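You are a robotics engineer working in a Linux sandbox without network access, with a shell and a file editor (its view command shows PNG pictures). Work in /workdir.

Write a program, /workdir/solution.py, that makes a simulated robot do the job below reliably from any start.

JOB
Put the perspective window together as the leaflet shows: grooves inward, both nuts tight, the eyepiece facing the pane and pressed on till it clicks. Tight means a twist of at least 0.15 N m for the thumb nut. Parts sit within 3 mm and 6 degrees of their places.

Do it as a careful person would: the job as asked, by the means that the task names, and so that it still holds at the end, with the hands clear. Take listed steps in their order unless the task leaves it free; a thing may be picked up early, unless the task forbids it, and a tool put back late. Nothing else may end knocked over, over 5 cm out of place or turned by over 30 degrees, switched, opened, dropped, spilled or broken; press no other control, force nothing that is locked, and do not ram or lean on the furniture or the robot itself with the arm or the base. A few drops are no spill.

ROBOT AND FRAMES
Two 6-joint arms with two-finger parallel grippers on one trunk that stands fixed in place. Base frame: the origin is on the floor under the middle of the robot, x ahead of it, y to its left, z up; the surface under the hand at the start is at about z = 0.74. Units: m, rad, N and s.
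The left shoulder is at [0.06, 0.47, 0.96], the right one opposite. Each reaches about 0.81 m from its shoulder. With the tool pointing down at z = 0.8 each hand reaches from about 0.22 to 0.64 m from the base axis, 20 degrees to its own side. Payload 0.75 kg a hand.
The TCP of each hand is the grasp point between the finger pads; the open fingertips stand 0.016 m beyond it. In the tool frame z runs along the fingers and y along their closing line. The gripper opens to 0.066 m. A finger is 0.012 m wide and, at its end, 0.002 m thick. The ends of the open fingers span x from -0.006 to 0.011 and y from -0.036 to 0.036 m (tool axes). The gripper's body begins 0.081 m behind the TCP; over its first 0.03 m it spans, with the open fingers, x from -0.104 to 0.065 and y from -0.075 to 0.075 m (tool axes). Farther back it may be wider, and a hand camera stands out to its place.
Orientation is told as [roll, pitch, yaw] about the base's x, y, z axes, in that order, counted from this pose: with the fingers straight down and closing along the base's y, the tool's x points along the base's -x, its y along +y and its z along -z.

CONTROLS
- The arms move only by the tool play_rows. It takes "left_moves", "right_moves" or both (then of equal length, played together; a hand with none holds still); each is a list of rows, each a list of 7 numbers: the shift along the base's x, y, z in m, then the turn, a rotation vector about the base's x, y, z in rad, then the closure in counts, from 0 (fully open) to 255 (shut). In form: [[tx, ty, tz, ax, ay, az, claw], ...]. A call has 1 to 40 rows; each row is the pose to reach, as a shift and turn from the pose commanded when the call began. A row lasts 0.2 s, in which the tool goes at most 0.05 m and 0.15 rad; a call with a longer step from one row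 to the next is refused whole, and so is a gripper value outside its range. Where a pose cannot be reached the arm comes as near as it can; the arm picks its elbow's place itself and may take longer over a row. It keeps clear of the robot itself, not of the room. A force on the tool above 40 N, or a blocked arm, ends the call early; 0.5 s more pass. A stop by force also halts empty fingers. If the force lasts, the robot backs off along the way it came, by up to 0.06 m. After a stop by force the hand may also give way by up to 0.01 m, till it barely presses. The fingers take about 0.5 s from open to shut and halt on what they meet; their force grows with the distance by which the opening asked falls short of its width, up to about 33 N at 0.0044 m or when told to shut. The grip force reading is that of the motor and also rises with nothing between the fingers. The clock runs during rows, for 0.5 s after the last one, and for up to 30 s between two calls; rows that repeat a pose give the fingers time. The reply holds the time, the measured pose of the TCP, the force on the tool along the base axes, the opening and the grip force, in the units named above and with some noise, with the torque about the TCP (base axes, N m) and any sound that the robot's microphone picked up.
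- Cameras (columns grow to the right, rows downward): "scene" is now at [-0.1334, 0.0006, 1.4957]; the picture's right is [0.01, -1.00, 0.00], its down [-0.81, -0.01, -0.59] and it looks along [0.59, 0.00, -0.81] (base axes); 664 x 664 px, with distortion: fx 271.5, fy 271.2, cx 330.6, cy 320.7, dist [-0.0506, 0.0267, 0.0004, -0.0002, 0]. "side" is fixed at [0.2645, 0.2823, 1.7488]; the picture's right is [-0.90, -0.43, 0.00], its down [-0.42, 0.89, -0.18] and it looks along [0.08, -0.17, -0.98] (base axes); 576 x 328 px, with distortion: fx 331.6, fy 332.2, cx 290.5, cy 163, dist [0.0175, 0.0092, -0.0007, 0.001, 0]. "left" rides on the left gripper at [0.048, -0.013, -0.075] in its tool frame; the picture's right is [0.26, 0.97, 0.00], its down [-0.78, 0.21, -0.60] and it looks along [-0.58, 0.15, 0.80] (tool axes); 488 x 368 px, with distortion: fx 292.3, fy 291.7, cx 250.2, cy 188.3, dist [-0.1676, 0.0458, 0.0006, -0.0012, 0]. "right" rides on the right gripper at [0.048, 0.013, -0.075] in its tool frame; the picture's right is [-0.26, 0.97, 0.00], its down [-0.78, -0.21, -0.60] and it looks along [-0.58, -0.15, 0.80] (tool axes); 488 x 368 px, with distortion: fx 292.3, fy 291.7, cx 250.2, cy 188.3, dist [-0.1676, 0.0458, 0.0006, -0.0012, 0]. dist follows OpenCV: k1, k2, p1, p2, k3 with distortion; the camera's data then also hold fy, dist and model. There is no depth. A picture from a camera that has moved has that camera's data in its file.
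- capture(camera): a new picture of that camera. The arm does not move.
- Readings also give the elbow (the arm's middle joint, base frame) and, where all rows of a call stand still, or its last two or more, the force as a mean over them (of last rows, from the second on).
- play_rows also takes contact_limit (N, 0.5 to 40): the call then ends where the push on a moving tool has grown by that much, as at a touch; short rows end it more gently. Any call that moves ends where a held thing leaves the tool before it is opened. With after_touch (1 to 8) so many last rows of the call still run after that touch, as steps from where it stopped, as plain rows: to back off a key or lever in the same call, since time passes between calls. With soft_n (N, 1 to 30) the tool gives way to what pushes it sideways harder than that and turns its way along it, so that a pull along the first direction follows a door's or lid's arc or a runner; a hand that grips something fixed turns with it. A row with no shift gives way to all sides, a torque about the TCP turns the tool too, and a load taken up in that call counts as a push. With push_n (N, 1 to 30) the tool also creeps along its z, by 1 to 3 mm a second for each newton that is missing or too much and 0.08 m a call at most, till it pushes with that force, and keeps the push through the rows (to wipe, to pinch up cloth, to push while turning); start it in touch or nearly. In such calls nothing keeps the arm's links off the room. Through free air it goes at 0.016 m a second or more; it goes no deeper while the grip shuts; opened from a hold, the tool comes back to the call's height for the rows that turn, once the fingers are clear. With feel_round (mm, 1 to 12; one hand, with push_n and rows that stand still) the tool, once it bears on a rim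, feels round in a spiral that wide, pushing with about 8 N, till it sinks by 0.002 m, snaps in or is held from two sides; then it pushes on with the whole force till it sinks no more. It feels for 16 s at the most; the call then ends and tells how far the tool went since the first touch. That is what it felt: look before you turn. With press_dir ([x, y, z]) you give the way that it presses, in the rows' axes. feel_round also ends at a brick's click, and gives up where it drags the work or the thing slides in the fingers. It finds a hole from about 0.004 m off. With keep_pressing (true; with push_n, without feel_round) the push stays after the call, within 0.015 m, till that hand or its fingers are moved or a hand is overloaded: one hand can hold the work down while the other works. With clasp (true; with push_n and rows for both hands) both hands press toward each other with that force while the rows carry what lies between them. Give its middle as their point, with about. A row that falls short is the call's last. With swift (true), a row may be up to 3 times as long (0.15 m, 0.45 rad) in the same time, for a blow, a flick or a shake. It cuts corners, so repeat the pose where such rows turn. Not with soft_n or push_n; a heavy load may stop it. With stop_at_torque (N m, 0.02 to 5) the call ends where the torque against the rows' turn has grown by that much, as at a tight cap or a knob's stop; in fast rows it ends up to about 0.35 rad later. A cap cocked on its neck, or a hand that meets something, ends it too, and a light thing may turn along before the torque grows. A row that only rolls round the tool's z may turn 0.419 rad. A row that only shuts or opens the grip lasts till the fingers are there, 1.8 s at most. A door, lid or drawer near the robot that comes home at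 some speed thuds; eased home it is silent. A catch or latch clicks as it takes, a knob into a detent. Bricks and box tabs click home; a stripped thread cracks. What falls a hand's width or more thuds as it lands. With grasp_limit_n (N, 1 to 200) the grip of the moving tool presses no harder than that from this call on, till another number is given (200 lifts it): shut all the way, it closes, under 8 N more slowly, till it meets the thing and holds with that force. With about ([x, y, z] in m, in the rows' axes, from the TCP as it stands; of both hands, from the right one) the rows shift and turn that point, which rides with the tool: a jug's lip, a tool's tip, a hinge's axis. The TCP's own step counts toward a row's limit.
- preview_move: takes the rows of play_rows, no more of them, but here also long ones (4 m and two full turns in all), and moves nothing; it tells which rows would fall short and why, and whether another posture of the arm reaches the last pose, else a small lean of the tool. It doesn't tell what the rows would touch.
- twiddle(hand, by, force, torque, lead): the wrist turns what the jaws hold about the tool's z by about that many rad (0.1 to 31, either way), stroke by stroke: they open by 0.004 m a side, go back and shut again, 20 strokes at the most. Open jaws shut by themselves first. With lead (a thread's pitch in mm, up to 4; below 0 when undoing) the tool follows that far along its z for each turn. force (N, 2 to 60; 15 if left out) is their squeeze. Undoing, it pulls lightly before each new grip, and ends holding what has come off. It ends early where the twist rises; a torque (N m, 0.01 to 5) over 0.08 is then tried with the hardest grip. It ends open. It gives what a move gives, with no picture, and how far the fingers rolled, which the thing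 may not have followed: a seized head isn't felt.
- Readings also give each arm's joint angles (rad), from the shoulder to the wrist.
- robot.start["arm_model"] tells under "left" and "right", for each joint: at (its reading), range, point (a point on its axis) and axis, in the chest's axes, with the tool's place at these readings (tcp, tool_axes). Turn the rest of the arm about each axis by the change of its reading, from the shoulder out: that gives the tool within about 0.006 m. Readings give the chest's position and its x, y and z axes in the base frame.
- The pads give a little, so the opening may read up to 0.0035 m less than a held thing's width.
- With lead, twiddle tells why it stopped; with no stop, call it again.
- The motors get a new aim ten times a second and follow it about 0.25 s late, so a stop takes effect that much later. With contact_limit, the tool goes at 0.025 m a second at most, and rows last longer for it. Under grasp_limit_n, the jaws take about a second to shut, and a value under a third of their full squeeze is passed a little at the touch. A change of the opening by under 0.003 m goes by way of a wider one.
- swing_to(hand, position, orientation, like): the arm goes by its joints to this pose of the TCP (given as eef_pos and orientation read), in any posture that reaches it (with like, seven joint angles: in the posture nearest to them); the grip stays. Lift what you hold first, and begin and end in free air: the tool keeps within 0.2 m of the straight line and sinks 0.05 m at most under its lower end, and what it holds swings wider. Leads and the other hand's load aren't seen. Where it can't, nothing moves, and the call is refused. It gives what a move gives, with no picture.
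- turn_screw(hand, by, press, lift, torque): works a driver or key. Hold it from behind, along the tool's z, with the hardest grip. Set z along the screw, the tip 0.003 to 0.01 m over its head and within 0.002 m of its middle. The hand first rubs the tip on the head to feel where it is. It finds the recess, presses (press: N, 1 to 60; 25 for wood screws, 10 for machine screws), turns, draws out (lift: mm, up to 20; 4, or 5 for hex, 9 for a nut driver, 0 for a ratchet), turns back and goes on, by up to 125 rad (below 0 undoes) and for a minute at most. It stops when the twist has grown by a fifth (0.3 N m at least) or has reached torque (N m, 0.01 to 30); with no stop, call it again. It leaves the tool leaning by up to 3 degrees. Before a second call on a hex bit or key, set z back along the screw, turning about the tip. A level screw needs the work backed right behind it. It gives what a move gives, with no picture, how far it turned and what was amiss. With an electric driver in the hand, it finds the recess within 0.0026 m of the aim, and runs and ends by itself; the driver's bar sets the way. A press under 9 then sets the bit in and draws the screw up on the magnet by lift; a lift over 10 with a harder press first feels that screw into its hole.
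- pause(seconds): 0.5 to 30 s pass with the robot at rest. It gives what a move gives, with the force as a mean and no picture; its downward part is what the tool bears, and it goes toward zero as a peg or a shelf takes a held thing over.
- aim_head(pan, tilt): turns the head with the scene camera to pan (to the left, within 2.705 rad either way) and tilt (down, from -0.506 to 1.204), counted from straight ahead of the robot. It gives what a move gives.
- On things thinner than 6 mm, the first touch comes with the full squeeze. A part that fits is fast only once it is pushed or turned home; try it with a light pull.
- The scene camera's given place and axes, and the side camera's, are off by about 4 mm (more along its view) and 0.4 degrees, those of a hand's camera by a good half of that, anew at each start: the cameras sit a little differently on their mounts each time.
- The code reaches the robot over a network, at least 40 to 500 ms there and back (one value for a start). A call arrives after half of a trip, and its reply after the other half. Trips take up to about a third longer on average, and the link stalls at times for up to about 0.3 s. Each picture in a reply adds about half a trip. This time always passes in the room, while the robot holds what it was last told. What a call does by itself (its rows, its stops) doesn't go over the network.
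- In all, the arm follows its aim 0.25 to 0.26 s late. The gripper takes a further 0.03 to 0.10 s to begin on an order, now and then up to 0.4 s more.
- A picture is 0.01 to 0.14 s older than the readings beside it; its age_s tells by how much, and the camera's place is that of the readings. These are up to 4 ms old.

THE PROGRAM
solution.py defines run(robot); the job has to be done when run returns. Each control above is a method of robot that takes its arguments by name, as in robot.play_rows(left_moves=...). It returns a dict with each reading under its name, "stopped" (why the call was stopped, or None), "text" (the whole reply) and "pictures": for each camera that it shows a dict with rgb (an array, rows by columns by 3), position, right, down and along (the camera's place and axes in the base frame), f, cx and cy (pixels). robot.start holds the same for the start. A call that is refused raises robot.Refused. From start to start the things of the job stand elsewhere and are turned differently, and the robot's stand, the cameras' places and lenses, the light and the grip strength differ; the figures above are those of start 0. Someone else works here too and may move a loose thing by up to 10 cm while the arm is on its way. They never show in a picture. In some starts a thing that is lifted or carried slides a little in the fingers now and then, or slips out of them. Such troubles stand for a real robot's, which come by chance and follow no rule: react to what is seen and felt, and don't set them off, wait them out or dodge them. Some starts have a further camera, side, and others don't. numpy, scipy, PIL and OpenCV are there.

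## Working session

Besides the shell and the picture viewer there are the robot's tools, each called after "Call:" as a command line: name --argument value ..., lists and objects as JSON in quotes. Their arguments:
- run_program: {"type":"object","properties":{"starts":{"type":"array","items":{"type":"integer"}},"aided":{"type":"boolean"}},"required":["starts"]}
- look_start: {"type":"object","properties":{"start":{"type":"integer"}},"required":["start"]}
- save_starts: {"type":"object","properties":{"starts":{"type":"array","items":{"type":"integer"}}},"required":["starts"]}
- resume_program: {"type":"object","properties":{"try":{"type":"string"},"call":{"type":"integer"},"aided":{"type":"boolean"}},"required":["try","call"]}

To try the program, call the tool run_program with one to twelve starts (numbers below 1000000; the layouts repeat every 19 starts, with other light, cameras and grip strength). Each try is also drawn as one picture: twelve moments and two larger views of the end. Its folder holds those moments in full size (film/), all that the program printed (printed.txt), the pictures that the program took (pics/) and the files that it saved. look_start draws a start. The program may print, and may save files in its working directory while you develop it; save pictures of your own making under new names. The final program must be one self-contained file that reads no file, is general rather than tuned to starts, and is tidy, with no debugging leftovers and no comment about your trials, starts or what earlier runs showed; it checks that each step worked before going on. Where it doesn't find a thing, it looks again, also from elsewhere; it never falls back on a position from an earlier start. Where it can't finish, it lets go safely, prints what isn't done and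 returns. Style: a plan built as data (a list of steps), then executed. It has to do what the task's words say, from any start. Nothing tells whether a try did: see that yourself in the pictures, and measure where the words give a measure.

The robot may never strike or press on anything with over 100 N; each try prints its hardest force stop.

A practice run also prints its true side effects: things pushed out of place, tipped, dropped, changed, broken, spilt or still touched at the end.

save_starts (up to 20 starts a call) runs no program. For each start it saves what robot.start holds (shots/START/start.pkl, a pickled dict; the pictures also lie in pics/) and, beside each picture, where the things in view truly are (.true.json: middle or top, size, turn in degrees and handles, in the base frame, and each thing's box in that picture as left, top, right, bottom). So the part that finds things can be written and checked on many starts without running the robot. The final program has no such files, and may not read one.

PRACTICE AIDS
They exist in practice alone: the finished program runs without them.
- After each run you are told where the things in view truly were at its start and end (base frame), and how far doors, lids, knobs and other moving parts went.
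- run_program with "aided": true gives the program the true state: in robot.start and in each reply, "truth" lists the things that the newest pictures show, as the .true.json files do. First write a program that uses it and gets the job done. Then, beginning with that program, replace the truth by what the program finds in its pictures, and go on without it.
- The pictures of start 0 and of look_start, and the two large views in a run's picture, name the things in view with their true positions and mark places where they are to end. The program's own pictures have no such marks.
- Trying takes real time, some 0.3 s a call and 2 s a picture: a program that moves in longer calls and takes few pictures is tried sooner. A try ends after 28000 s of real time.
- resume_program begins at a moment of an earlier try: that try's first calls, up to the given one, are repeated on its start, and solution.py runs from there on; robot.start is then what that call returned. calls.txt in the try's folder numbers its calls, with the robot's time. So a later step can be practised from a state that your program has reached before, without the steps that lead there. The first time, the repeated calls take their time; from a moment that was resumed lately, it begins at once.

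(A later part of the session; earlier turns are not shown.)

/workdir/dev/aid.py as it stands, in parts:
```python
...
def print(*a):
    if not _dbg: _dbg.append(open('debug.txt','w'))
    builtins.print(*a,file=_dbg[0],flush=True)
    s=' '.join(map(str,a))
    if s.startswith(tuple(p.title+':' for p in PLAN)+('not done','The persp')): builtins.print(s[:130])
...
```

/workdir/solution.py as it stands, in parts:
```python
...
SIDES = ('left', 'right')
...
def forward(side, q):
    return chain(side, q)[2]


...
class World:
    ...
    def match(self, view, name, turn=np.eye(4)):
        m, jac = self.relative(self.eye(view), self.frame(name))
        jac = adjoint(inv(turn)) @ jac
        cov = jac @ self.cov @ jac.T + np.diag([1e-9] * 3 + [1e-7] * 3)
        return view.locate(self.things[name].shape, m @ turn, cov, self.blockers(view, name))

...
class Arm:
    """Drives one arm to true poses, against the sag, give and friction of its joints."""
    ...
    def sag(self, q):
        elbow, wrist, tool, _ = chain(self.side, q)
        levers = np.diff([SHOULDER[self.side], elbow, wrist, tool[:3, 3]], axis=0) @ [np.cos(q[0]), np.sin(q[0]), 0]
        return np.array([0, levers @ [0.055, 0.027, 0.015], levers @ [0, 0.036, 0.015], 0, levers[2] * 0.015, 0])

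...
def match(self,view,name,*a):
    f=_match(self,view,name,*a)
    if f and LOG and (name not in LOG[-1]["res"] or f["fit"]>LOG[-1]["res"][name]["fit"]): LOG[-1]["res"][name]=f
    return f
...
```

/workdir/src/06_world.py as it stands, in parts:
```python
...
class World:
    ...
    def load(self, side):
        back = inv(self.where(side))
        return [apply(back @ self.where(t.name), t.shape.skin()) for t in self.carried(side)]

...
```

```bash
cd /workdir && cut -c1-180 runs/035_start108/debug.txt | awk '/grooves True/{f=1} f' | head -150
```

```text
** slide the pane down the grooves True base [372.   6.] -91 est [-2.2 -0.4 -5.5] pane [ 1.2 -1.   0. ] 179 real 535 cpu 94
== checkpoint 5 call 192 t 507.9
lay the rail over the studs: the rail rest is not where it was
** lay the rail over the studs False base [372.   6.] -91 est [-2.2 -0.4 -5.5] pane [ 1.2 -1.   0. ] 179 real 545 cpu 97
== checkpoint 5 call 196 t 518.1
carry rail right 0.17 [-0.3  0.  -1. ]
rail:0.90/1 base:0.73/0 [-0.1  0.1 26.9] [ 3.2 -3.5 -3.9] [0.3 0.3 0.3 5.3 2.3 1.9]
rail:0.83/1 base:0.74/0 [-3.3  1.1 24.6] [-1.6  0.8  0.3] [0.3 0.3 0.3 4.9 2.2 1.8]
rail:0.92/1 base:0.74/0 [-1.3 -0.1 26.7] [ 0.5  5.4 -0.7] [0.3 0.3 0.3 4.6 2.2 1.8]
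     at [-1.3  1.3 21.2] [5.7 4.2 6.8] 
     at [-1.2  2.3 21.2] [12.3  6.8  2.3] 
     at [-0.6  0.8 21.1] [ 3.4  4.7 -2. ] 
     at [-0.9  0.9 21.2] [4.6 6.9 1.5] 
     at [ 1.9  0.1 11.4] [ -2.5 -14.    3.4] 
rail:0.79/2 base:0.74/1 [ 1.4  0.5 11.3] [  -5.9 -122.5    3.5] [0.3 0.3 0.3 7.5 2.3 2.1]
   ends [ 0.8  0.8 20.9  2.   0.2  1.6]
rail:0.93/1 base:0.73/0 [-1.3  0.6 28. ] [ 0.4  5.1 -0.8] [0.3 0.3 0.3 5.7 2.  2. ]
rail:0.91/1 base:0.73/0 [-0.5  0.1 25.8] [-3.   1.8  0.4] [0.3 0.3 0.3 4.7 2.1 1.9]
     at [ 1.   2.2 21.2] [ 9.9 -2.3 -0.5] 
     at [-0.1  2.6 21.1] [11.8  2.7 -0.6] 
     at [-0.1  1.2 21.2] [ 5.2  2.7 -1. ] 
     at [-0.2  1.1 21.2] [ 5.2  2.7 -1. ] 
     at [-1.7  3.1 21.4] [15.6  9.6 -1.6] 
     at [-1.4  1.5 21.2] [ 8.1  8.6 -1.6] 
rail:0.92/0 base:0.76/1 [ 0.8 -0.5 25. ] [-3.2 -0.6 -2.6] [0.3 0.3 0.3 5.2 2.1 2. ]
     at [-1.2  1.8 21.2] [9.4 7.9 0. ] 
     at [-1.4  0.4 21.2] [2.8 8.  1.7] 
     at [-1.4  1.1 21.1] [ 3.5  2.9 -0. ] 
     at [-1.7  1.4 21.1] [ 5.4  3.8 -0.8] 
     at [-1.9  1.8 21.1] [10.2  5.8 -0. ] 
     at [-0.5  0.9 20.9] [2.9 3.2 3.1] 
rail:0.86/1 base:0.72/0 [ 1.5 -0.7 19.8] [-3.3 -5.4 -6.2] [0.3 0.3 0.3 5.3 2.1 2.1]
rail:0.91/1 base:0.74/0 [-0.7 -0.3 25.5] [2.2 2.5 0.1] [0.3 0.3 0.3 4.5 2.1 1.9]
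     at [-0.8  0.9 20.9] [ 4.2  9.  -1.9] 
     at [-0.8  0.9 21. ] [0.5 4.4 2.4] 
     at [-1.7  1.5 21.1] [ 6.9  5.  -0.3] 
     at [-1.9  1.9 21.1] [11.5 10.8 -3.9] 
     at [-0.6 -0.9 20.9] [-0.5  4.2  2.4] 
     at [-1.2  2.3 21.1] [13.6  7.  -0.3] 
rail:0.93/1 base:0.74/0 [ 0.2 -1.  26.7] [1.  3.7 2.4] [0.3 0.3 0.3 5.5 2.1 2. ]
rail:0.93/1 base:0.74/0 [-1.6 -0.3 27.2] [-1.9  4.7  1.4] [0.3 0.3 0.3 4.6 2.1 1.9]
rail:0.87/0 base:0.76/0 [-0.5  0.8 25.1] [ 1.9  0.5 -1.7] [0.3 0.3 0.3 4.2 2.  1.8]
     at [-1.   1.6 20.7] [ 3.5 -0.6  1.4] 
     at [-1.7  3.3 20.8] [12.1  4.4  1.6] 
     at [-1.5  2.8 20.8] [13.   8.2 -1.5] 
     at [-1.1  1.5 21. ] [10.2  6.3  0.8] 
     at [-1.  -0.1 21. ] [ 3.5  6.1 -1.7] 
     at [-1.5  2.  20.8] [ 1.7  6.4 -1.4] 
rail:0.92/0 base:0.73/0 [-1.9  0.7 27.7] [ 1.3  6.6 -1.9] [0.3 0.3 0.3 5.3 2.1 2. ]
rail:0.93/0 base:0.76/0 [ 0.4 -1.  24.3] [-4.7 -0.1  0.2] [0.3 0.3 0.3 4.6 2.1 1.9]
rail:0.87/0 base:0.74/0 [ 0.2  0.7 24.4] [ 2.6  1.7 -1.8] [0.3 0.3 0.3 4.2 2.1 1.8]
     at [-0.2  0.5 21. ] [ 6.8  6.9 -2.6] 
     at [ 0.5 -0.3 17. ] [ 0.2 -2.  -1.8] 
rail:0.85/1 base:0.73/0 [-0.9 -0.1 17. ] [-1.  51.  -3.1] [0.3 0.3 0.3 6.6 2.2 2.1]
   ends [-1.1 -0.4 13.  -0.8  0.1 21.1]
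lay the rail over the studs: the rail does not enter
** lay the rail over the studs False base [372.   6.] -91 est [-3.  -0.4 -2.5] pane [ 0.2 -1.   0. ] 180 real 1029 cpu 152
== checkpoint 5 call 376 t 911.4
rail:0.88/1 base:0.74/0 [-0.2 -1.5 25.6] [-4.  -1.   0.5] [0.3 0.3 0.3 4.9 2.3 2. ]
rail:0.87/1 base:0.73/0 [-1.6  0.5 25.5] [ 0.1  3.7 -3.4] [0.3 0.3 0.3 4.6 2.3 2. ]
rail:0.85/0 base:0.74/0 [-0.6 -0.6 25.4] [-3.8  0.5  0.1] [0.3 0.3 0.3 4.4 2.3 1.9]
     at [-0.3  1.6 21. ] [9.7 3.6 2.8] 
     at [-0.2  0.3 21.1] [4.9 6.5 0. ] 
     at [-0.2  0.9 21.1] [ 4.6  3.3 -3.5] 
     at [-1.3  1.4 21.1] [ 8.6 10.3 -3.5] 
     at [-0.7  0.7 20.9] [ 2.8  5.5 -1. ] 
     at [-0.3  0.9 20.8] [6.8 3.6 2.7] 
rail:0.86/1 base:0.73/0 [-1.2 -0.8 24.6] [ 1.   5.4 -0.2] [0.3 0.3 0.3 5.6 2.3 2.1]
rail:0.87/0 base:0.71/0 [-0.8 -0.4 26.2] [-3.9  0.6 -3.6] [0.3 0.3 0.3 4.9 2.3 2. ]
     at [-0.7  1.3 23.6] [8.8 4.4 1.3] 
     at [-1.5  1.7 20.9] [9.8 7.3 0.2] 
     at [-0.5  1.4 21. ] [0.2 2.6 0. ] 
     at [-1.5  2.1 20.9] [ 8.7  4.3 -1. ] 
     at [-1.4  1.7 20.8] [11.6  4.2 -0.2] 
     at [-0.4  1.6 20.9] [8.  5.5 1.8] 
rail:0.85/0 base:0.71/0 [-0.9 -0.7 24. ] [-3.4  0.7 -0.4] [0.3 0.3 0.3 5.8 2.3 2.1]
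rail:0.93/1 base:0.70/0 [-3.   1.8 30.2] [ 7.   7.6 -1.4] [0.3 0.3 0.3 5.1 2.3 2. ]
rail:0.93/0 base:0.73/0 [-2.6 -1.4 26.6] [2.2 5.3 0.7] [0.3 0.3 0.3 4.6 2.2 1.9]
     at [-1.3  1.6 20.7] [ 5.3  5.5 -0.9] 
     at [-1.7  1.9 20.7] [ 6.2  6.5 -1.3] 
     at [-1.3  1.8 20.6] [8.5 6.8 4.9] 
     at [-0.2  0.2 21. ] [-0.7  1.4 -3.8] 
     at [-1.1  1.2 20.6] [8.4 6.7 3.7] 
     at [-0.5 -0.3 20.6] [ 1.3  3.4 -1.9] 
rail:0.88/1 base:0.73/0 [ 2.  -1.7 19.9] [-10.7  -8.3  -3.2] [0.3 0.3 0.3 6.1 2.3 2. ]
rail:0.94/0 base:0.72/0 [-1.5  1.3 28.7] [ 3.3  7.9 -0.1] [0.3 0.3 0.3 5.2 2.2 1.9]
rail:0.87/0 base:0.74/0 [-0.3  0.6 25.2] [-3.1 -3.2  0.7] [0.3 0.3 0.3 4.7 2.2 1.8]
     at [-1.6  0.8 22.6] [5.4 4.9 0.3] 
     at [-1.   1.  20.8] [9.4 3.9 1.5] 
     at [-0.6  1.  20.7] [2.8 8.1 0.3] 
     at [-0.8  1.1 20.7] [5.7 8.1 1.3] 
     at [-0.8  1.1 20.8] [5.6 6.  1.6] 
     at [-0.9  1.1 20.7] [7.4 3.9 1.2] 
rail:0.84/0 base:0.72/0 [-1.5 -0.1 25.5] [-1.   4.1  0.9] [0.3 0.3 0.3 5.8 2.2 2.1]
rail:0.87/0 base:0.73/0 [-0.4 -0.1 24.1] [-2.9 -1.9 -2.9] [0.3 0.3 0.3 5.  2.2 1.9]
rail:0.86/1 base:0.72/0 [-1.7 -1.3 24.4] [-2.1  3.4 -1.1] [0.3 0.3 0.3 4.6 2.2 1.9]
     at [ 0.7  2.4 22.3] [ 7.3  3.6 -2.1] 
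     at [ 0.3  2.2 20.7] [ 7.4  3.7 -0.4] 
     at [-0.1  2.3 20.7] [ 7.4  4.7 -0.4] 
     at [-0.   2.3 20.6] [ 7.3  2.6 -0.2] 
     at [-0.4  2.  20.8] [ 7.2  2.5 -2.1] 
     at [-1.   2.  20.8] [ 9.1  2.5 -0.6] 
rail:0.88/0 base:0.72/0 [-1.7  1.5 28.1] [3.  8.7 1.4] [0.3 0.3 0.3 6.3 2.2 2.1]
rail:0.88/1 base:0.73/0 [-0.3 -0.1 23.8] [-2.9  2.   0.1] [0.3 0.3 0.3 5.2 2.2 1.9]
rail:0.87/0 base:0.73/0 [-1.5  1.  24.8] [ 2.3  5.1 -3.4] [0.3 0.3 0.3 4.8 2.2 1.8]
     at [-0.8  1.6 20.9] [11.3  7.6 -1.5] 
     at [-0.8  0.6 21.1] [7.6 7.9 2.6] 
     at [-0.9  0.9 20.9] [ 4.4  7.6 -3.4] 
     at [-1.   1.5 20.9] [ 7.4  8.6 -2.3] 
     at [-1.2  1.8 20.8] [12.3  9.5 -2. ] 
     at [-1.5  1.1 20.9] [11.3  9.6 -0.7] 
lay the rail over the studs: the rail does not enter
** lay the rail over the studs False base [372.   6.] -91 est [-3.2  0.5 -1.3] pane [-0.8 -1.   0. ] 180 real 1522 cpu 191
== checkpoint 5 call 559 t 1301.8
rail:0.86/1 base:0.73/0 [-0.7  1.4 26.7] [0.8 3.  0.3] [0.3 0.3 0.3 5.  2.4 2.1]
rail:0.86/1 base:0.72/0 [-0.5 -0.1 24.9] [-0.4  0.7  2. ] [0.3 0.3 0.3 4.7 2.3 2. ]
     at [ 0.3  1.2 21.2] [ 7.1  2.7 -1.1] 
     at [-0.2  0.  21.1] [2.6 5.1 5.3] 
     at [-0.6  1.7 21.1] [ 9.   2.6 -1.4] 
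     at [-0.1  1.1 21. ] [ 5.2  0.8 -0.1] 
     at [-1.8  1.8 21.2] [11.1  9.6 -0.6] 
     at [-0.1  0.2 20.6] [0.5 3.9 0.9] 
rail:0.91/0 base:0.76/0 [-0.3 -0.6 25. ] [-3.3  1.6  2.8] [0.3 0.3 0.3 6.2 2.3 2. ]
     at [ 0.1  1.2 21.4] [4.3 0.7 2. ] 
     at [-1.1  1.5 21.1] [ 8.2  9.5 -0.2] 
     at [-0.3  0.3 21.1] [ 2.2  4.4 -2. ] 
     at [-0.4  0.2 21.1] [ 2.2  4.4 -2. ] 
     at [-0.6  1.5 20.9] [8.3 5.7 3.2] 
     at [-0.9  0.4 21.1] [4.5 7.7 3.2] 
rail:0.87/1 base:0.74/0 [ 1.5 -0.9 21.7] [-3.5  6.8  0. ] [0.3 0.3 0.3 6.2 2.3 2. ]
rail:0.85/0 base:0.74/0 [-0.9  0.4 24.8] [ 0.2 -0.1  1.3] [0.3 0.3 0.3 5.2 2.3 1.9]
     at [-0.2  0.9 20.8] [ 6.4  4.5 -2.8] 
     at [-0.6  0.8 20.9] [ 0.7 -1.   4. ] 
     at [-0.5  1.  20.8] [ 2.6  5.7 -1.6] 
     at [-1.3  1.8 20.9] [11.4  7.6 -0.3] 
     at [-0.6 -0.7 20.9] [-2.4  0.8  0.3] 
     at [-1.1  1.6 20.8] [8.5 2.8 2.2] 
rail:0.92/1 base:0.76/0 [-1.2 -0.6 25.6] [-1.9  6.5  1.5] [0.3 0.3 0.3 6.1 2.3 2. ]
     at [-0.4  0.1 20.9] [ 3.9  7.6 -2.3] 
     at [ 1.3 -0.3 11.3] [ -5.9 -11.    2.4] 
rail:0.67/1 base:0.74/0 [ 0.3 -0.3 11.2] [-5.2  4.   1. ] [0.3 0.3 0.3 8.  2.4 2.1]
   ends [ 0.3 -0.2 10.8  0.3 -0.4 11.5]
     at [-0.   0.2 -0.3] [2.4 0.1 4.1] 
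     at [-0.5  0.2 -0.4] [ 3.2  1.8 -0.3] 
     at [-0.5 -0.1 -0.4] [ 1.2 -0.1  0.5] 
   sits rail:0.83/0 base:0.74/0 [ 0.2  0.1  0.3  9.9 -2.5  1.4] [ 0.5  0.5  0.9 12.7 10.6  6.5]
** lay the rail over the studs True base [372.   6.] -91 est [-3.1  0.6 -1.5] rail [-0.9  1.   0. ] 180 real 1780 cpu 212
== checkpoint 6 call 649 t 1490.6
carry nut 1 left 0.01 [ 0.  0. -1.]
nut 1:0.98/1 base:0.90/1 [ 0.5 -0.4 15.2] [-4.2  1.7 -0.2] [ 0.3  0.3  0.2  6.9  7.8 78. ]
```

```bash
cd /workdir && python dev/see.py 035_start109 2 1.6 93 94 97 98 99 100 && python - <<'P'
import pickle,numpy as np
np.set_printoptions(precision=3,suppress=True,linewidth=200)
C=pickle.load(open('runs/035_start109/calls.pkl','rb'))
print(type(C),len(C)); print(str(C[360])[:1500])
P
```

```text
<class 'list'> 387
{'c': 'play_rows', 'kw': {'left_moves': [[-0.03235510934000829, 0.000886583730881435, -0.012372091750089687, 0.051557882103496794, 0.05618848750646697, -0.04586340984976628, 0], [-0.06482028533853162, 0.005016688272212855, -0.023859258489683066, 0.10551421625704487, 0.11018307848576647, -0.09140208835570889, 0], [-0.09705747494751382, 0.012356975301145379, -0.03439698018937287, 0.16182764745408862, 0.161932534669735, -0.13648112952137575, 0], [-0.12873508583808163, 0.02283903319548025, -0.04392753049612441, 0.2204559262152425, 0.2113842625863101, -0.18096446346737313, 0], [-0.12873508583808163, 0.02283903319548025, -0.04392753049612441, 0.2204559262152425, 0.2113842625863101, -0.18096446346737313, 0], [-0.12873508583808163, 0.02283903319548025, -0.04392753049612441, 0.2204559262152425, 0.2113842625863101, -0.18096446346737313, 0]]}, 'aim': {'left': array([-0.946,  0.351,  1.444,  0.024,  1.623, -0.024]), 'right': array([ 0.213, -0.385,  1.867,  0.006,  1.608,  0.226])}, 'rd': {'left': array([-0.944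,  0.387,  1.442,  0.027,  1.617, -0.025]), 'right': array([ 0.216, -0.374,  1.875,  0.003,  1.606,  0.221])}, 'r': {'stopped': None, 'text': "t: 1242.4\nleft_eef_pos: [0.2985, 0.1497, 0.9479]\nleft_orientation: [0.035, 0.303, -0.917]\nleft_force: [8.1, -8.1, 0.0]\nleft_mean force: [6.86, -8.94, -0.31]\nleft_torque: [-0.01, -0.09, -0.03]\nleft_width: 0.0658\nleft_gripper_force: 0.0\nleft_joint angles: [0.944, 0.389, 0.0, 1.438, -0.026, 1.62, 0.024]\nleft_elbow: [0.1588, 0.333, 1.215
```

View /tmp/m.png

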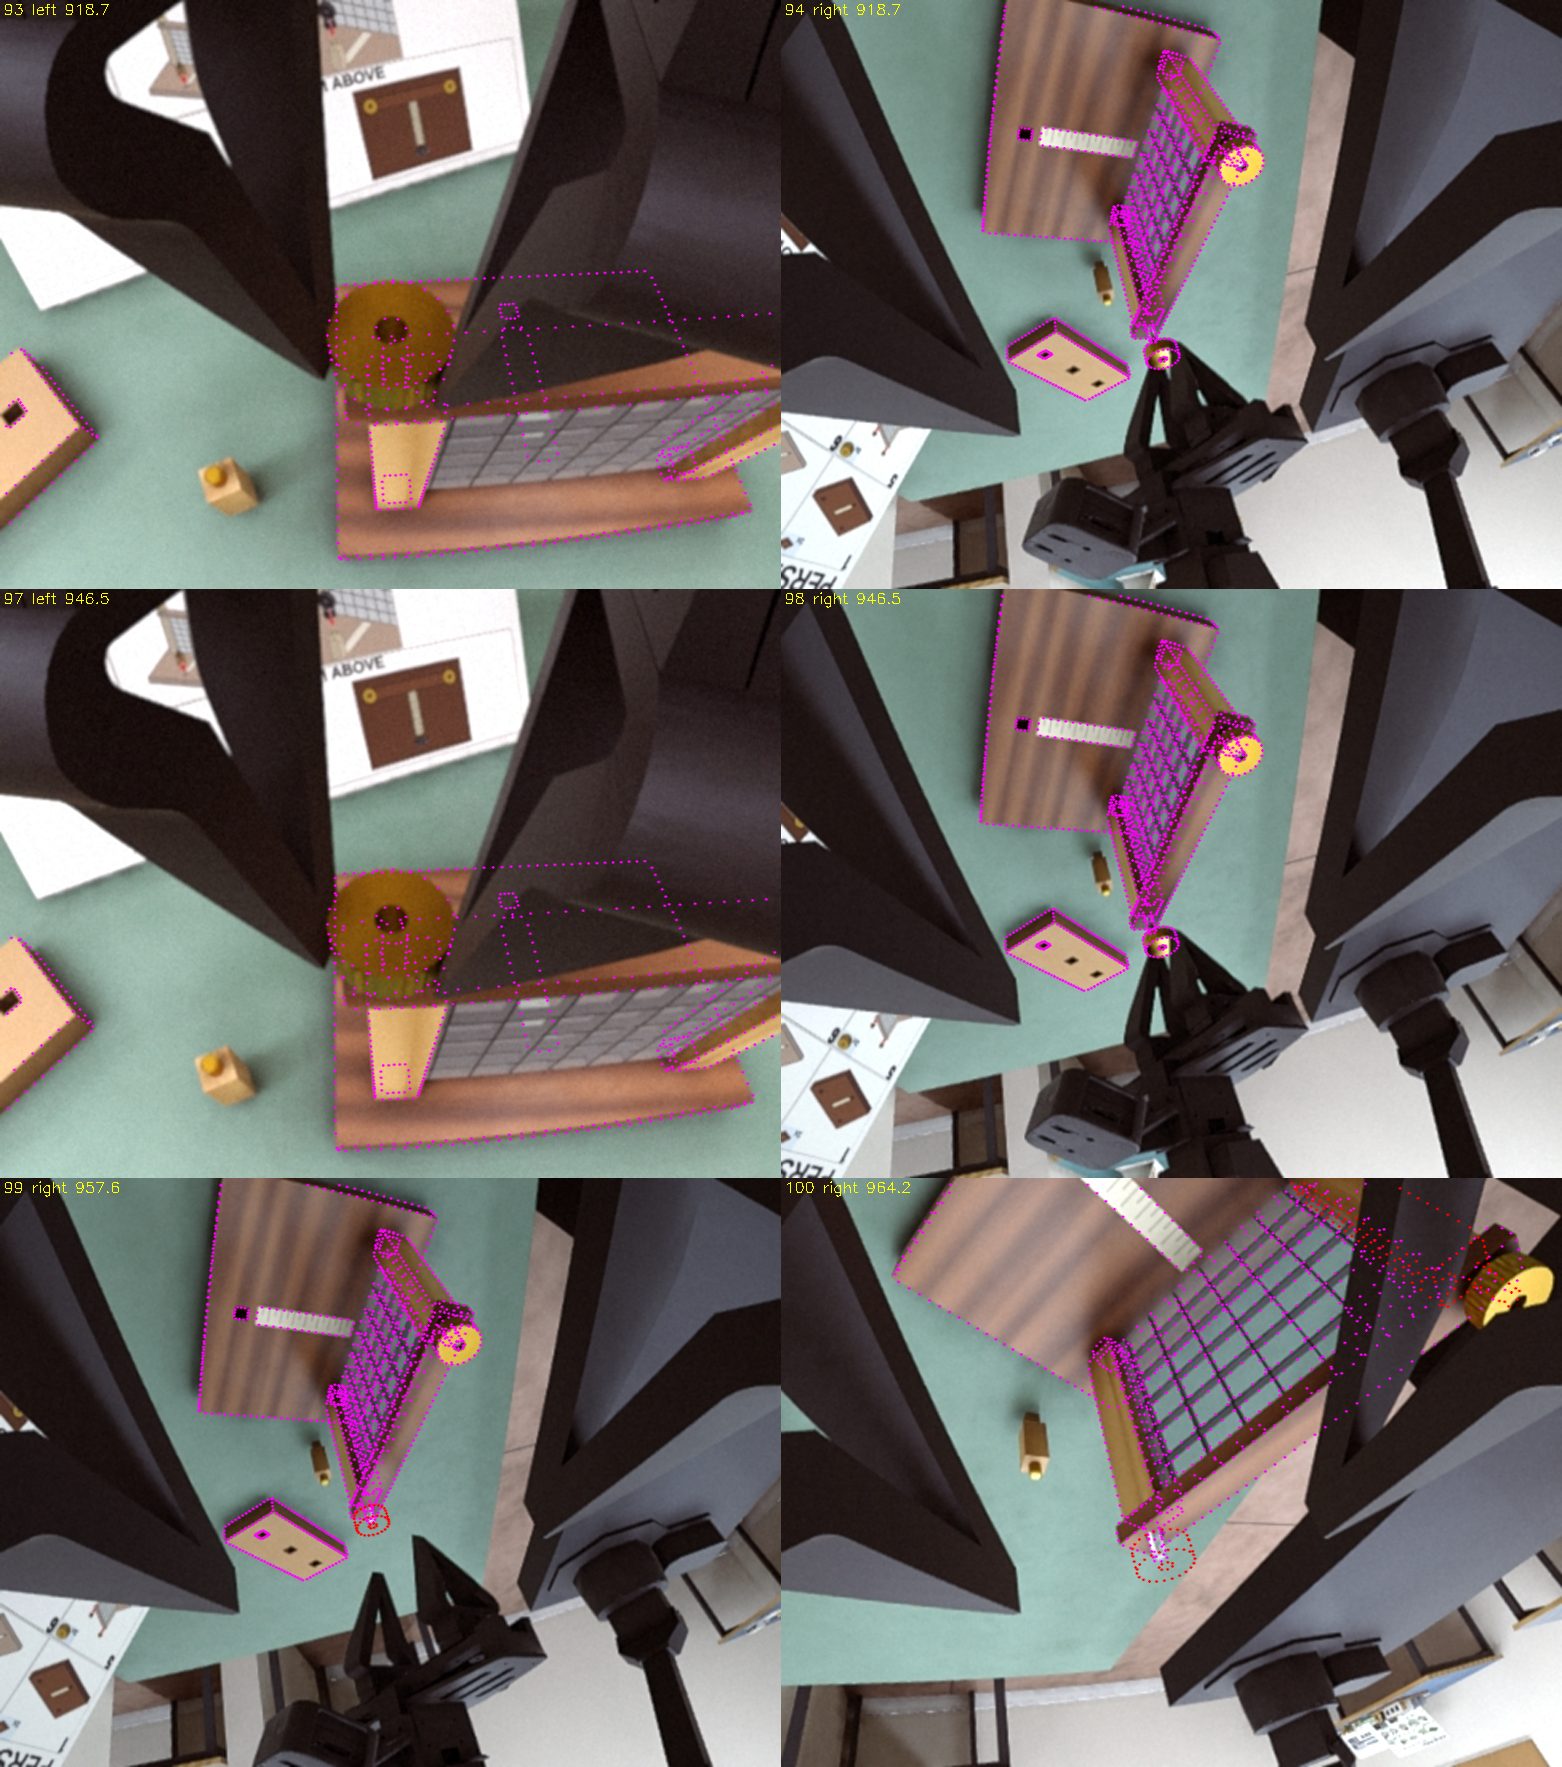

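```bash
cd /workdir && python - <<'P'
import pickle,numpy as np,re
from solution import *
from builtins import print
np.set_printoptions(precision=1,suppress=True,linewidth=220)
C=pickle.load(open('runs/035_start109/calls.pkl','rb'))
for c in C:
    t=float(re.match(r't: ([\d.]+)',c['r']['text'])[1]) if c['r']['text'].startswith('t:') else None
    if t and 875<t<960:
        r=c['r']; print(t,c['c'],len(c['kw'].get('left_moves',[])),(c['rd']['left']-c['aim']['left'])*1000, c['rd']['left']*1000, forward('left',c['rd']['left'])[:3,3]*1000,r['left_force'],r['left_width'], [l for l in r['text'].split('\n') if not re.match(r'(t|left_|right_|chest|head)',l)])
P
```

```text
875.3 play_rows 6 [-3.9 -9.2 27.8 -3.1 -5.6 -6.1] [-869.2  624.5 1684.2   39.4  830.5 -836.9] [352.8 132.5 766.5] [0.1, 1.1, 2.4] 0.0497 ["left joints allow a turn about the tool's z of: [3.84, -2.094]"]
877.8 play_rows 9 [-3.5  3.2 22.2  0.5 -2.  -5.7] [-872.4  627.4 1684.7   40.   833.6 -843.6] [350.9 132.7 765.1] [-0.5, -0.1, 1.1] 0.0497 ["left joints allow a turn about the tool's z of: [3.84, -2.094]"]
880.2 play_rows 9 [-0.8  4.7 26.8  2.5 -3.7 -2.2] [-868.4  634.9 1683.7   41.8  832.7 -837.8] [351.9 134.7 762. ] [-3.0, 3.9, 1.6] 0.0497 ["left joints allow a turn about the tool's z of: [3.84, -2.094]"]
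882.6 play_rows 9 [-0.9  1.7 26.7 -2.1 -5.3 -3.6] [-868.7  635.  1678.3   36.2  832.2 -839.3] [352.6 132.4 763.1] [2.2, -3.3, -0.4] 0.0497 ["left joints allow a turn about the tool's z of: [3.84, -2.094]"]
885.1 play_rows 9 [-0.8  2.5 28.7  1.9 -2.7 -3.8] [-868.6  638.5 1679.5   41.5  836.1 -838.8] [352.  134.4 761.3] [-3.0, 3.4, 0.6] 0.0497 ["left joints allow a turn about the tool's z of: [3.84, -2.094]"]
887.6 play_rows 9 [-0.6  1.8 28.1 -0.6 -8.4 -3.9] [-868.5  637.9 1678.9   38.2  830.2 -838.6] [352.6 132.9 761.7] [1.3, -1.0, -1.3] 0.0497 ["left joints allow a turn about the tool's z of: [3.84, -2.094]"]
889.0 play_rows 3 [-0.8  1.7 28.4 -0.6 -8.5 -4. ] [-868.7  637.7 1679.2   38.2  830.1 -838.7] [352.5 132.9 761.7] [3.2, -2.9, 0.0] 0.0227 ["left joints allow a turn about the tool's z of: [3.84, -2.094]"]
891.1 play_rows 7 [-1.  21.7 29.4  0.8 -7.4 -5.3] [-868.9  585.3 1678.6   39.8  887.5 -840.4] [351.9 134.3 785.3] [2.1, -2.4, -5.6] 0.0227 ["left joints allow a turn about the tool's z of: [3.84, -2.094]"]
897.6 play_rows 20 [ -5.4  -0.1  41.2   3.  -11.2  -5.5] [-842.8  693.6  868.    42.1 1579.9  -67.5] [424.3  73.9 955.2] [4.7, -6.3, 1.2] 0.0227 ["left joints allow a turn about the tool's z of: [2.967, -2.967]"]
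903.8 play_rows 0 [ -4.8  -2.1  45.4   3.  -13.4  -5. ] [-842.2  691.6  872.2   42.1 1577.6  -67. ] [424.3  74.4 955. ] [1.6, -3.2, 0.6] 0.0227 ["right joints allow a turn about the tool's z of: [2.094, -3.84]"]
906.4 play_rows 5 [ -9.9 -11.   40.2   5.8 -13.4 -11.6] [-841.7  705.6  926.5   41.5 1519.3  -66.9] [424.5  74.4 931.2] [0.9, -1.5, 3.0] 0.0227 ["left joints allow a turn about the tool's z of: [2.967, -2.967]"]
908.8 play_rows 9 [ -3.9  -3.1  42.1   1.2 -13.3  -4.3] [-841.2  700.5  933.9   39.9 1510.8  -66.6] [424.6  74.2 931.7] [-5.1, 5.1, -1.3] 0.0227 ["left joints allow a turn about the tool's z of: [2.967, -2.967]"]
911.3 play_rows 9 [-2.5 -0.5 39.9  2.9 -7.5 -2.3] [-838.5  709.2  925.7   41.2 1521.3  -63.5] [425.5  75.8 929.5] [-7.5, 7.4, -2.3] 0.0227 ["left joints allow a turn about the tool's z of: [2.967, -2.967]"]
913.7 play_rows 9 [ -2.1   1.5  47.2   1.4 -13.2  -5.6] [-837.8  711.1  933.    38.9 1516.2  -67. ] [425.   76.2 926.3] [1.3, -2.0, -0.2] 0.0227 ["left joints allow a turn about the tool's z of: [2.967, -2.967]"]
916.2 play_rows 9 [ -2.5  -0.4  46.2  -0.6 -13.1  -5. ] [-838.1  709.2  932.    37.  1518.8  -65.1] [424.4  76.  927.6] [0.0, -1.5, -0.7] 0.0227 ["left joints allow a turn about the tool's z of: [2.967, -2.967]"]
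918.7 play_rows 9 [-2.2  0.4 45.6  2.2 -9.5 -5. ] [-837.8  710.   931.4   40.6 1523.9  -64.7] [424.5  77.3 927.4] [6.1, -7.4, 0.6] 0.0227 ["left joints allow a turn about the tool's z of: [2.967, -2.967]"]
922.6 play_rows 9 [-2.3  0.1 49.   4.1 -7.7 -6.5] [-838.2  700.2  952.9   43.  1507.2  -66. ] [423.9  78.3 926.2] [-4.1, 3.2, -2.7] 0.0227 ["left joints allow a turn about the tool's z of: [2.967, -2.967]"]
925.2 play_rows 9 [-2.3  1.2 37.7  5.6 -3.3 -7.1] [-838.2  701.3  941.6   43.4 1510.5  -65.9] [425.2  77.  929. ] [-10.0, 11.7, -3.3] 0.0227 ["left joints allow a turn about the tool's z of: [2.967, -2.967]"]
927.7 play_rows 9 [ -1.8   0.2  47.   -0.7 -15.8  -7.3] [-837.6  700.3  950.9   35.8 1495.7  -65.4] [424.9  75.5 926.7] [2.1, -3.5, 0.4] 0.0227 ["left joints allow a turn about the tool's z of: [2.967, -2.967]"]
930.1 play_rows 9 [ -1.1   0.1  50.6   1.5 -20.7  -6.7] [-837.2  700.2  954.5   39.7 1494.4  -64.2] [425.3  76.6 925.7] [0.4, 0.1, -0.9] 0.0227 ["left joints allow a turn about the tool's z of: [2.967, -2.967]"]
932.5 play_rows 9 [  0.1  -0.2  47.8   1.  -13.3  -2.6] [-836.4  699.9  951.7   39.4 1503.3  -60.1] [424.8  77.7 926.7] [-2.6, 3.4, -1.7] 0.0227 ["left joints allow a turn about the tool's z of: [2.967, -2.967]"]
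936.6 play_rows 9 [  0.2   2.3  40.2   3.9 -13.   -2.9] [-837.   697.7  953.3   42.1 1493.1  -62.4] [426.1  76.5 927.4] [6.4, -7.0, 1.9] 0.0227 ["left joints allow a turn about the tool's z of: [2.967, -2.967]"]
939.1 play_rows 9 [  0.9   2.5  48.5   2.5 -14.6  -0.7] [-836.8  697.9  961.6   39.7 1491.4  -61. ] [424.8  77.4 924.8] [1.3, -1.5, -1.4] 0.0227 ["left joints allow a turn about the tool's z of: [2.967, -2.967]"]
941.6 play_rows 9 [  1.2   2.4  38.2   0.9 -11.3  -0.3] [-837.   697.8  951.3   38.  1494.7  -61.9] [425.6  75.9 927.9] [3.1, -2.4, -0.4] 0.0227 ["left joints allow a turn about the tool's z of: [2.967, -2.967]"]
944.0 play_rows 9 [  0.2   3.4  36.4   2.3 -10.   -3.9] [-838.5  698.8  949.6   40.  1495.8  -66.6] [425.4  75.5 927.9] [4.5, -4.3, 1.5] 0.0227 ["left joints allow a turn about the tool's z of: [2.967, -2.967]"]
946.5 play_rows 9 [  0.7   0.7  52.8   2.2 -17.   -4.4] [-837.9  696.1  965.9   39.7 1488.1  -66.2] [424.2  77.2 924.5] [4.0, -5.1, -1.0] 0.0227 ["left joints allow a turn about the tool's z of: [2.967, -2.967]"]
950.2 play_rows 7 [ -2.7 -14.9  33.    2.5  -0.2 -10.8] [-837.1  699.4  959.6   37.2 1483.   -65.5] [425.7  75.4 924.6] [-6.9, 7.9, 4.8] 0.0227 ["left joints allow a turn about the tool's z of: [2.967, -2.967]"]
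951.8 play_rows 5 [  3.2 -25.4  29.3  -1.7 -13.9  -4.2] [-836.5  693.3  979.    39.  1457.5  -58.9] [426.8  75.2 922.1] [-0.3, 1.9, 9.0] 0.0227 ["left joints allow a turn about the tool's z of: [2.967, -2.967]"]
953.5 play_rows 5 [  5.9 -25.5  32.2   2.8  -9.3  -3. ] [-838.3  697.1  972.3   43.5 1470.2  -71.7] [426.   76.  922.1] [-7.7, 8.6, 8.5] 0.0227 ["left joints allow a turn about the tool's z of: [3.142, -2.967]"]
954.9 play_rows 3 [  5.5 -12.8  41.8   0.5 -12.7  -3.3] [-838.7  709.8  981.9   41.2 1466.8  -72. ] [424.1  77.1 912.4] [1.5, -1.1, 3.4] 0.0488 ["left joints allow a turn about the tool's z of: [3.142, -2.967]", 'heard: thud, thud']
957.6 play_rows 10 [ 4.9 17.8 45.8  0.9 -8.5 -5. ] [-839.3  692.4  895.3   41.5 1590.1  -72.5] [420.6  80.7 947.8] [-1.0, 1.5, -5.5] 0.0488 ["left joints allow a turn about the tool's z of: [3.142, -2.967]", 'heard: thud']
```

```bash
cd /workdir && for d in runs/033* runs/035*; do echo $d; grep -B5 'start the .* nut True' $d/debug.txt | grep -E '^ +at|\*\*' | cut -c1-150 | sed -E 's/base \[.*est \[[^]]*\]//; s/real.*//' ; done 2>/dev/null | paste -sd' ' | sed 's/runs/\nruns/g; s/  */ /g'
python - <<'P'
import pickle,numpy as np,re,glob
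from solution import *
from builtins import print
np.set_printoptions(precision=1,suppress=True,linewidth=220)
class A: pass
for d in sorted(glob.glob('runs/03[345]*')):
    try: C=pickle.load(open(d+'/calls.pkl','rb'))
    except Exception: continue
    for s in SIDES:
        a=A(); a.side=s; R=[];S=[]
        for c in C:
            m=c['kw'].get(s+'_moves',[])
            if len(m)>=9 and len(c['kw'])==1 and np.allclose(m[-1],m[-2]) and np.allclose(m[-1][:6],m[-9][:6],atol=1e-6) and not c['r']['stopped']:
                R.append(c['rd'][s]-c['aim'][s]); S.append(Arm.sag(a,c['rd'][s]))
        if len(R)<5: continue
        R=np.array(R)*1000;S=np.array(S)*1000
        print(d[5:],s[0],len(R),'mean res',np.median(R-S,0),'sd',(R-S).std(0),'sag',S.mean(0)[[1,2,4]])
P
```

```text
runs/033_start100 at [ 0.7 -1.1 8.9] [-3.1 -1.5 -1.2] at [-0.4 0.1 6.1] [-0.7 1.7 -2.4] ** start the first nut True first nut [0.1 0. 5. ] -55 at [-0.3 1.1 9. ] [2.7 0.1 1.4] at [0.4 0.5 6.6] [ 5.8 -2.8 3.3] ** start the second nut True second nut [-0.5 -0.6 5. ] 78 
runs/033_start101 at [ 1. -0.9 6.5] [-5.3 -0.6 0.7] ** start the first nut True first nut [-0.2 -0.6 5. ] 95 
runs/033_start103 
runs/033_start104 at [-0.4 0.2 7. ] [ 6. -2.2 -1.1] ** start the first nut True first nut [-0.4 -0.3 5. ] -67 at [ 1.8 -0.8 7.3] [-6.3 1.4 -3. ] ** start the second nut True second nut [-0.4 0.9 5. ] 67 
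runs/033_start105 
runs/033_start106 
runs/033_start107 
runs/033_start95 
runs/033_start96 at [-0.1 1.9 7.3] [ 9.1 -3.1 -0.7] ** start the first nut True first nut [1. 1. 5.] -80 at [ 0.4 -0.6 7.3] [-1.8 0.8 6.2] ** start the second nut False second nut [0. 0. 5.] -163 ** start the second nut True second nut [0. 0. 5.] -163 
runs/033_start97 
runs/033_start98 at [1.8 0.1 8.7] [ 1.1 -7. 1.8] at [-0.2 -0.5 5.9] [-0.9 -3. 0. ] ** start the first nut True first nut [-3.1 1.7 5. ] 161 at [ 0.2 -0.3 10.4] [-1.9 0.9 -1.5] at [0.5 1. 6. ] [-1.9 0.9 0.6] ** start the second nut True second nut [-3.3 2.1 9. ] 139 
runs/033_start99 at [-0.4 0.8 9.6] [ 0.1 3.1 -9.9] at [ 0.9 -0.4 6.3] [ 1. -3.1 0.7] ** start the first nut True first nut [0.5 0.3 5. ] -77 at [ 0.3 -0. 6.9] [ 0.8 2.2 -1.5] ** start the second nut True second nut [0.4 0.6 5. ] 152 
runs/035_start108 at [-0.5 0.5 12.8] [ 3.3 -1.5 -1.1] at [-0.6 0.5 6.8] [-0.1 -0.3 -1.2] ** start the first nut True first nut [0.1 0.6 6. ] -2 at [-0.8 0.2 6.7] [ 5.2 3.1 -5.3] ** start the second nut True second nut [ 0.2 -0.5 6. ] -44 
runs/035_start109 at [-0.7 -0.7 5.8] [-4.5 5.3 2.9] ** start the first nut True first nut [0.2 1.2 6. ] 98 
runs/035_start110 at [ 0.6 -0.2 10.1] [-0.5 -2.4 -1.4] at [-0.7 -0.1 6.1] [ 2.3 0.5 -1.8] ** start the first nut True first nut [ 0.4 -0.1 6. ] -174 at [-0.2 -0.4 9.5] [-1.4 -0.9 -2.5] at [-0.4 0.4 6.2] [4.9 0.9 2.1] ** start the second nut True second nut [-0.8 -0.2 6. ] 11 
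runs/035_start111 at [-1.6 0. 12.4] [0.3 1.2 0. ] at [-1.3 0.3 6.4] [ 3.6 -0. 5.3] ** start the first nut True first nut [0.1 0.5 6. ] -75 at [ 0.3 -0.1 6.4] [-0.5 1.3 0.4] ** start the second nut True second nut [0.2 0.1 6. ] -150 
033_start100 l 71 mean res [ 1.1  3.4 -0.2  0.6 -1.1  0.6] sd [2.6 4.3 4.7 1.9 3.3 3.8] sag [17.3  9.5  0.2]
033_start100 r 102 mean res [-0.1  2.7  1.5  1.  -1.6 -0.6] sd [1.9 4.6 8.3 2.7 6.7 3.9] sag [22.  11.5  1. ]
033_start101 l 27 mean res [ 0.7  1.8  2.4  0.6 -0.   1.5] sd [1.1 2.5 2.7 4.1 3.1 2.9] sag [19.6 10.4  0.9]
033_start101 r 55 mean res [ 1.4  4.8 -0.8 -2.2 -0.9  1.2] sd [2.5 3.3 3.6 1.4 4.7 1.9] sag [19.1 10.3  0.1]
033_start103 l 46 mean res [ 0.2  2.   0.   0.2 -0.9  0. ] sd [1.6 3.1 3.  1.9 3.  1.9] sag [19.7 10.   0.5]
033_start103 r 8 mean res [ 0.6 -0.6  1.4 -0.6 -1.8  1.1] sd [0.7 2.  2.8 2.2 3.5 2. ] sag [21.4 10.   0.7]
033_start104 l 70 mean res [ 0.9  2.3 -0.1  0.7 -0.   1.1] sd [1.7 3.6 4.6 2.8 4.1 3.1] sag [19.3 10.1  0.5]
033_start104 r 115 mean res [ 0.5  2.8  1.6 -1.8 -1.   0.9] sd [1.8 3.6 7.  1.9 4.9 2.9] sag [21.1 10.8  0.4]
033_start106 l 69 mean res [ 1.   2.2 -0.2  1.   0.3 -0.2] sd [1.8 2.7 3.9 3.7 4.3 3.2] sag [21.3 10.4  0.8]
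033_start106 r 30 mean res [ 0.9  4.4 -1.3 -0.4  0.9  1. ] sd [1.6 3.1 2.4 2.  3.4 2.3] sag [17.9  9.9  0.1]
033_start107 l 29 mean res [ 1.1  1.8  0.3  0.6 -0.2  1.1] sd [1.1 2.1 2.2 2.6 2.8 1.9] sag [18.4 10.2  0.4]
033_start107 r 11 mean res [-0.9  0.   1.5 -0.4 -0.8  1.5] sd [1.1 4.2 2.8 2.9 3.2 2.9] sag [22.  10.1  0.5]
033_start95 l 42 mean res [-0.1  1.7  1.3  0.4 -0.4  0.6] sd [1.9 3.2 4.5 2.5 3.  3.7] sag [18.4 10.2  0.5]
033_start95 r 109 mean res [ 1.   1.5  1.6 -2.2 -1.3 -0. ] sd [ 2.3 10.2  9.2  2.9  6.2  2.7] sag [22.3 11.1  0.6]
033_start96 l 33 mean res [ 0.6  1.9 -0.6  0.9  1.3  1.6] sd [1.5 3.8 4.6 2.3 3.1 3.1] sag [18.8 10.   0.4]
033_start96 r 46 mean res [ 0.3  4.3 -1.6 -0.8  0.5  1.5] sd [2.  4.3 3.8 2.1 3.3 2.5] sag [17.3  9.5  0. ]
033_start98 l 100 mean res [ 0.6  3.3 -0.4 -0.1  0.5 -0.1] sd [2.2 3.6 5.  2.3 3.9 3.1] sag [19.1 10.1  0.3]
033_start98 r 72 mean res [ 0.5  0.5  3.   2.3  1.7 -0.9] sd [ 9.8  4.8  8.3  4.   6.2 11.8] sag [22.2 11.   0.8]
033_start99 l 75 mean res [-0.3  1.7  3.8  1.3 -1.6 -0.7] sd [2.7 4.4 8.8 2.9 5.4 5.3] sag [21.5 10.5  0.4]
033_start99 r 98 mean res [ 0.   2.4  2.1 -0.9 -1.1 -1.2] sd [1.9 4.1 6.2 3.4 4.8 3.7] sag [19.8 10.2  0.4]
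034_start105 l 13 mean res [ 0.7 -4.   0.1  0.5  1.1  0.3] sd [1.5 3.5 2.9 4.2 3.9 4.7] sag [22.3 10.4  0.9]
034_start105 r 8 mean res [-1.3 -4.1 -0.8 -1.7  1.8  0.4] sd [1.8 2.7 2.  2.7 2.6 3.4] sag [18.6  8.9  0.4]
034_start108 l 8 mean res [-1.1 -4.2  1.1 -0.3  2.7 -0.9] sd [1.2 2.3 4.5 2.1 6.  2.8] sag [18.9  8.9  0.2]
034_start97 l 5 mean res [ 2.3 -8.1  2.1  1.2  3.7 -0.5] sd [1.3 1.8 3.9 2.7 4.1 2.2] sag [22.6 10.5  0.8]
034_start98 l 14 mean res [-0.8 -3.1  0.5  0.3 -1.4 -0.1] sd [1.6 4.  5.9 2.6 5.1 3.5] sag [21.3 10.   1. ]
034_start98 r 14 mean res [-1.3 -5.9  3.9  0.8 -0.5 -1.6] sd [1.9 4.6 5.2 4.6 4.3 4.9] sag [21.4 10.   0.9]
035_start108 l 80 mean res [-0.1 -0.2 -1.  -0.  -0.8  0.3] sd [1.9 4.9 6.6 2.7 5.8 3.8] sag [20.1 10.1  0.3]
035_start108 r 211 mean res [-0.4  0.3 -2.1 -2.6  2.4 -0.1] sd [1.3 4.1 8.2 2.  6.  2.6] sag [22.1 11.3  0.7]
035_start109 l 54 mean res [-0.6 -5.2  7.6  0.9 -4.8 -2.8] sd [ 2.2  8.4 14.6  2.4  6.   3.3] sag [20.7 10.3  0.2]
035_start109 r 50 mean res [-0.3  0.5  0.4 -0.5  1.2 -0.7] sd [2.1 4.3 5.4 2.1 4.7 3.3] sag [19.8 11.   0.7]
035_start110 l 77 mean res [ 0.8 -1.8 -0.4  1.   1.1 -0.1] sd [2.1 4.3 5.8 2.4 4.5 2.4] sag [19.6 10.1  0.2]
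035_start110 r 51 mean res [-0.3  0.8 -1.4  0.8  0.9  0.3] sd [1.2 4.3 5.8 2.1 4.8 2.1] sag [20.7 10.6  0.4]
035_start111 l 70 mean res [-0.3 -1.7 -1.  -0.1  0.6 -1.6] sd [1.4 3.6 3.4 2.8 3.3 2.8] sag [20.2 10.2  0.3]
035_start111 r 60 mean res [-0.2 -1.7 -0.4 -1.1  0.3  0.1] sd [1.6 4.3 2.9 2.3 4.2 2.4] sag [21.1 10.7  0.6]
```

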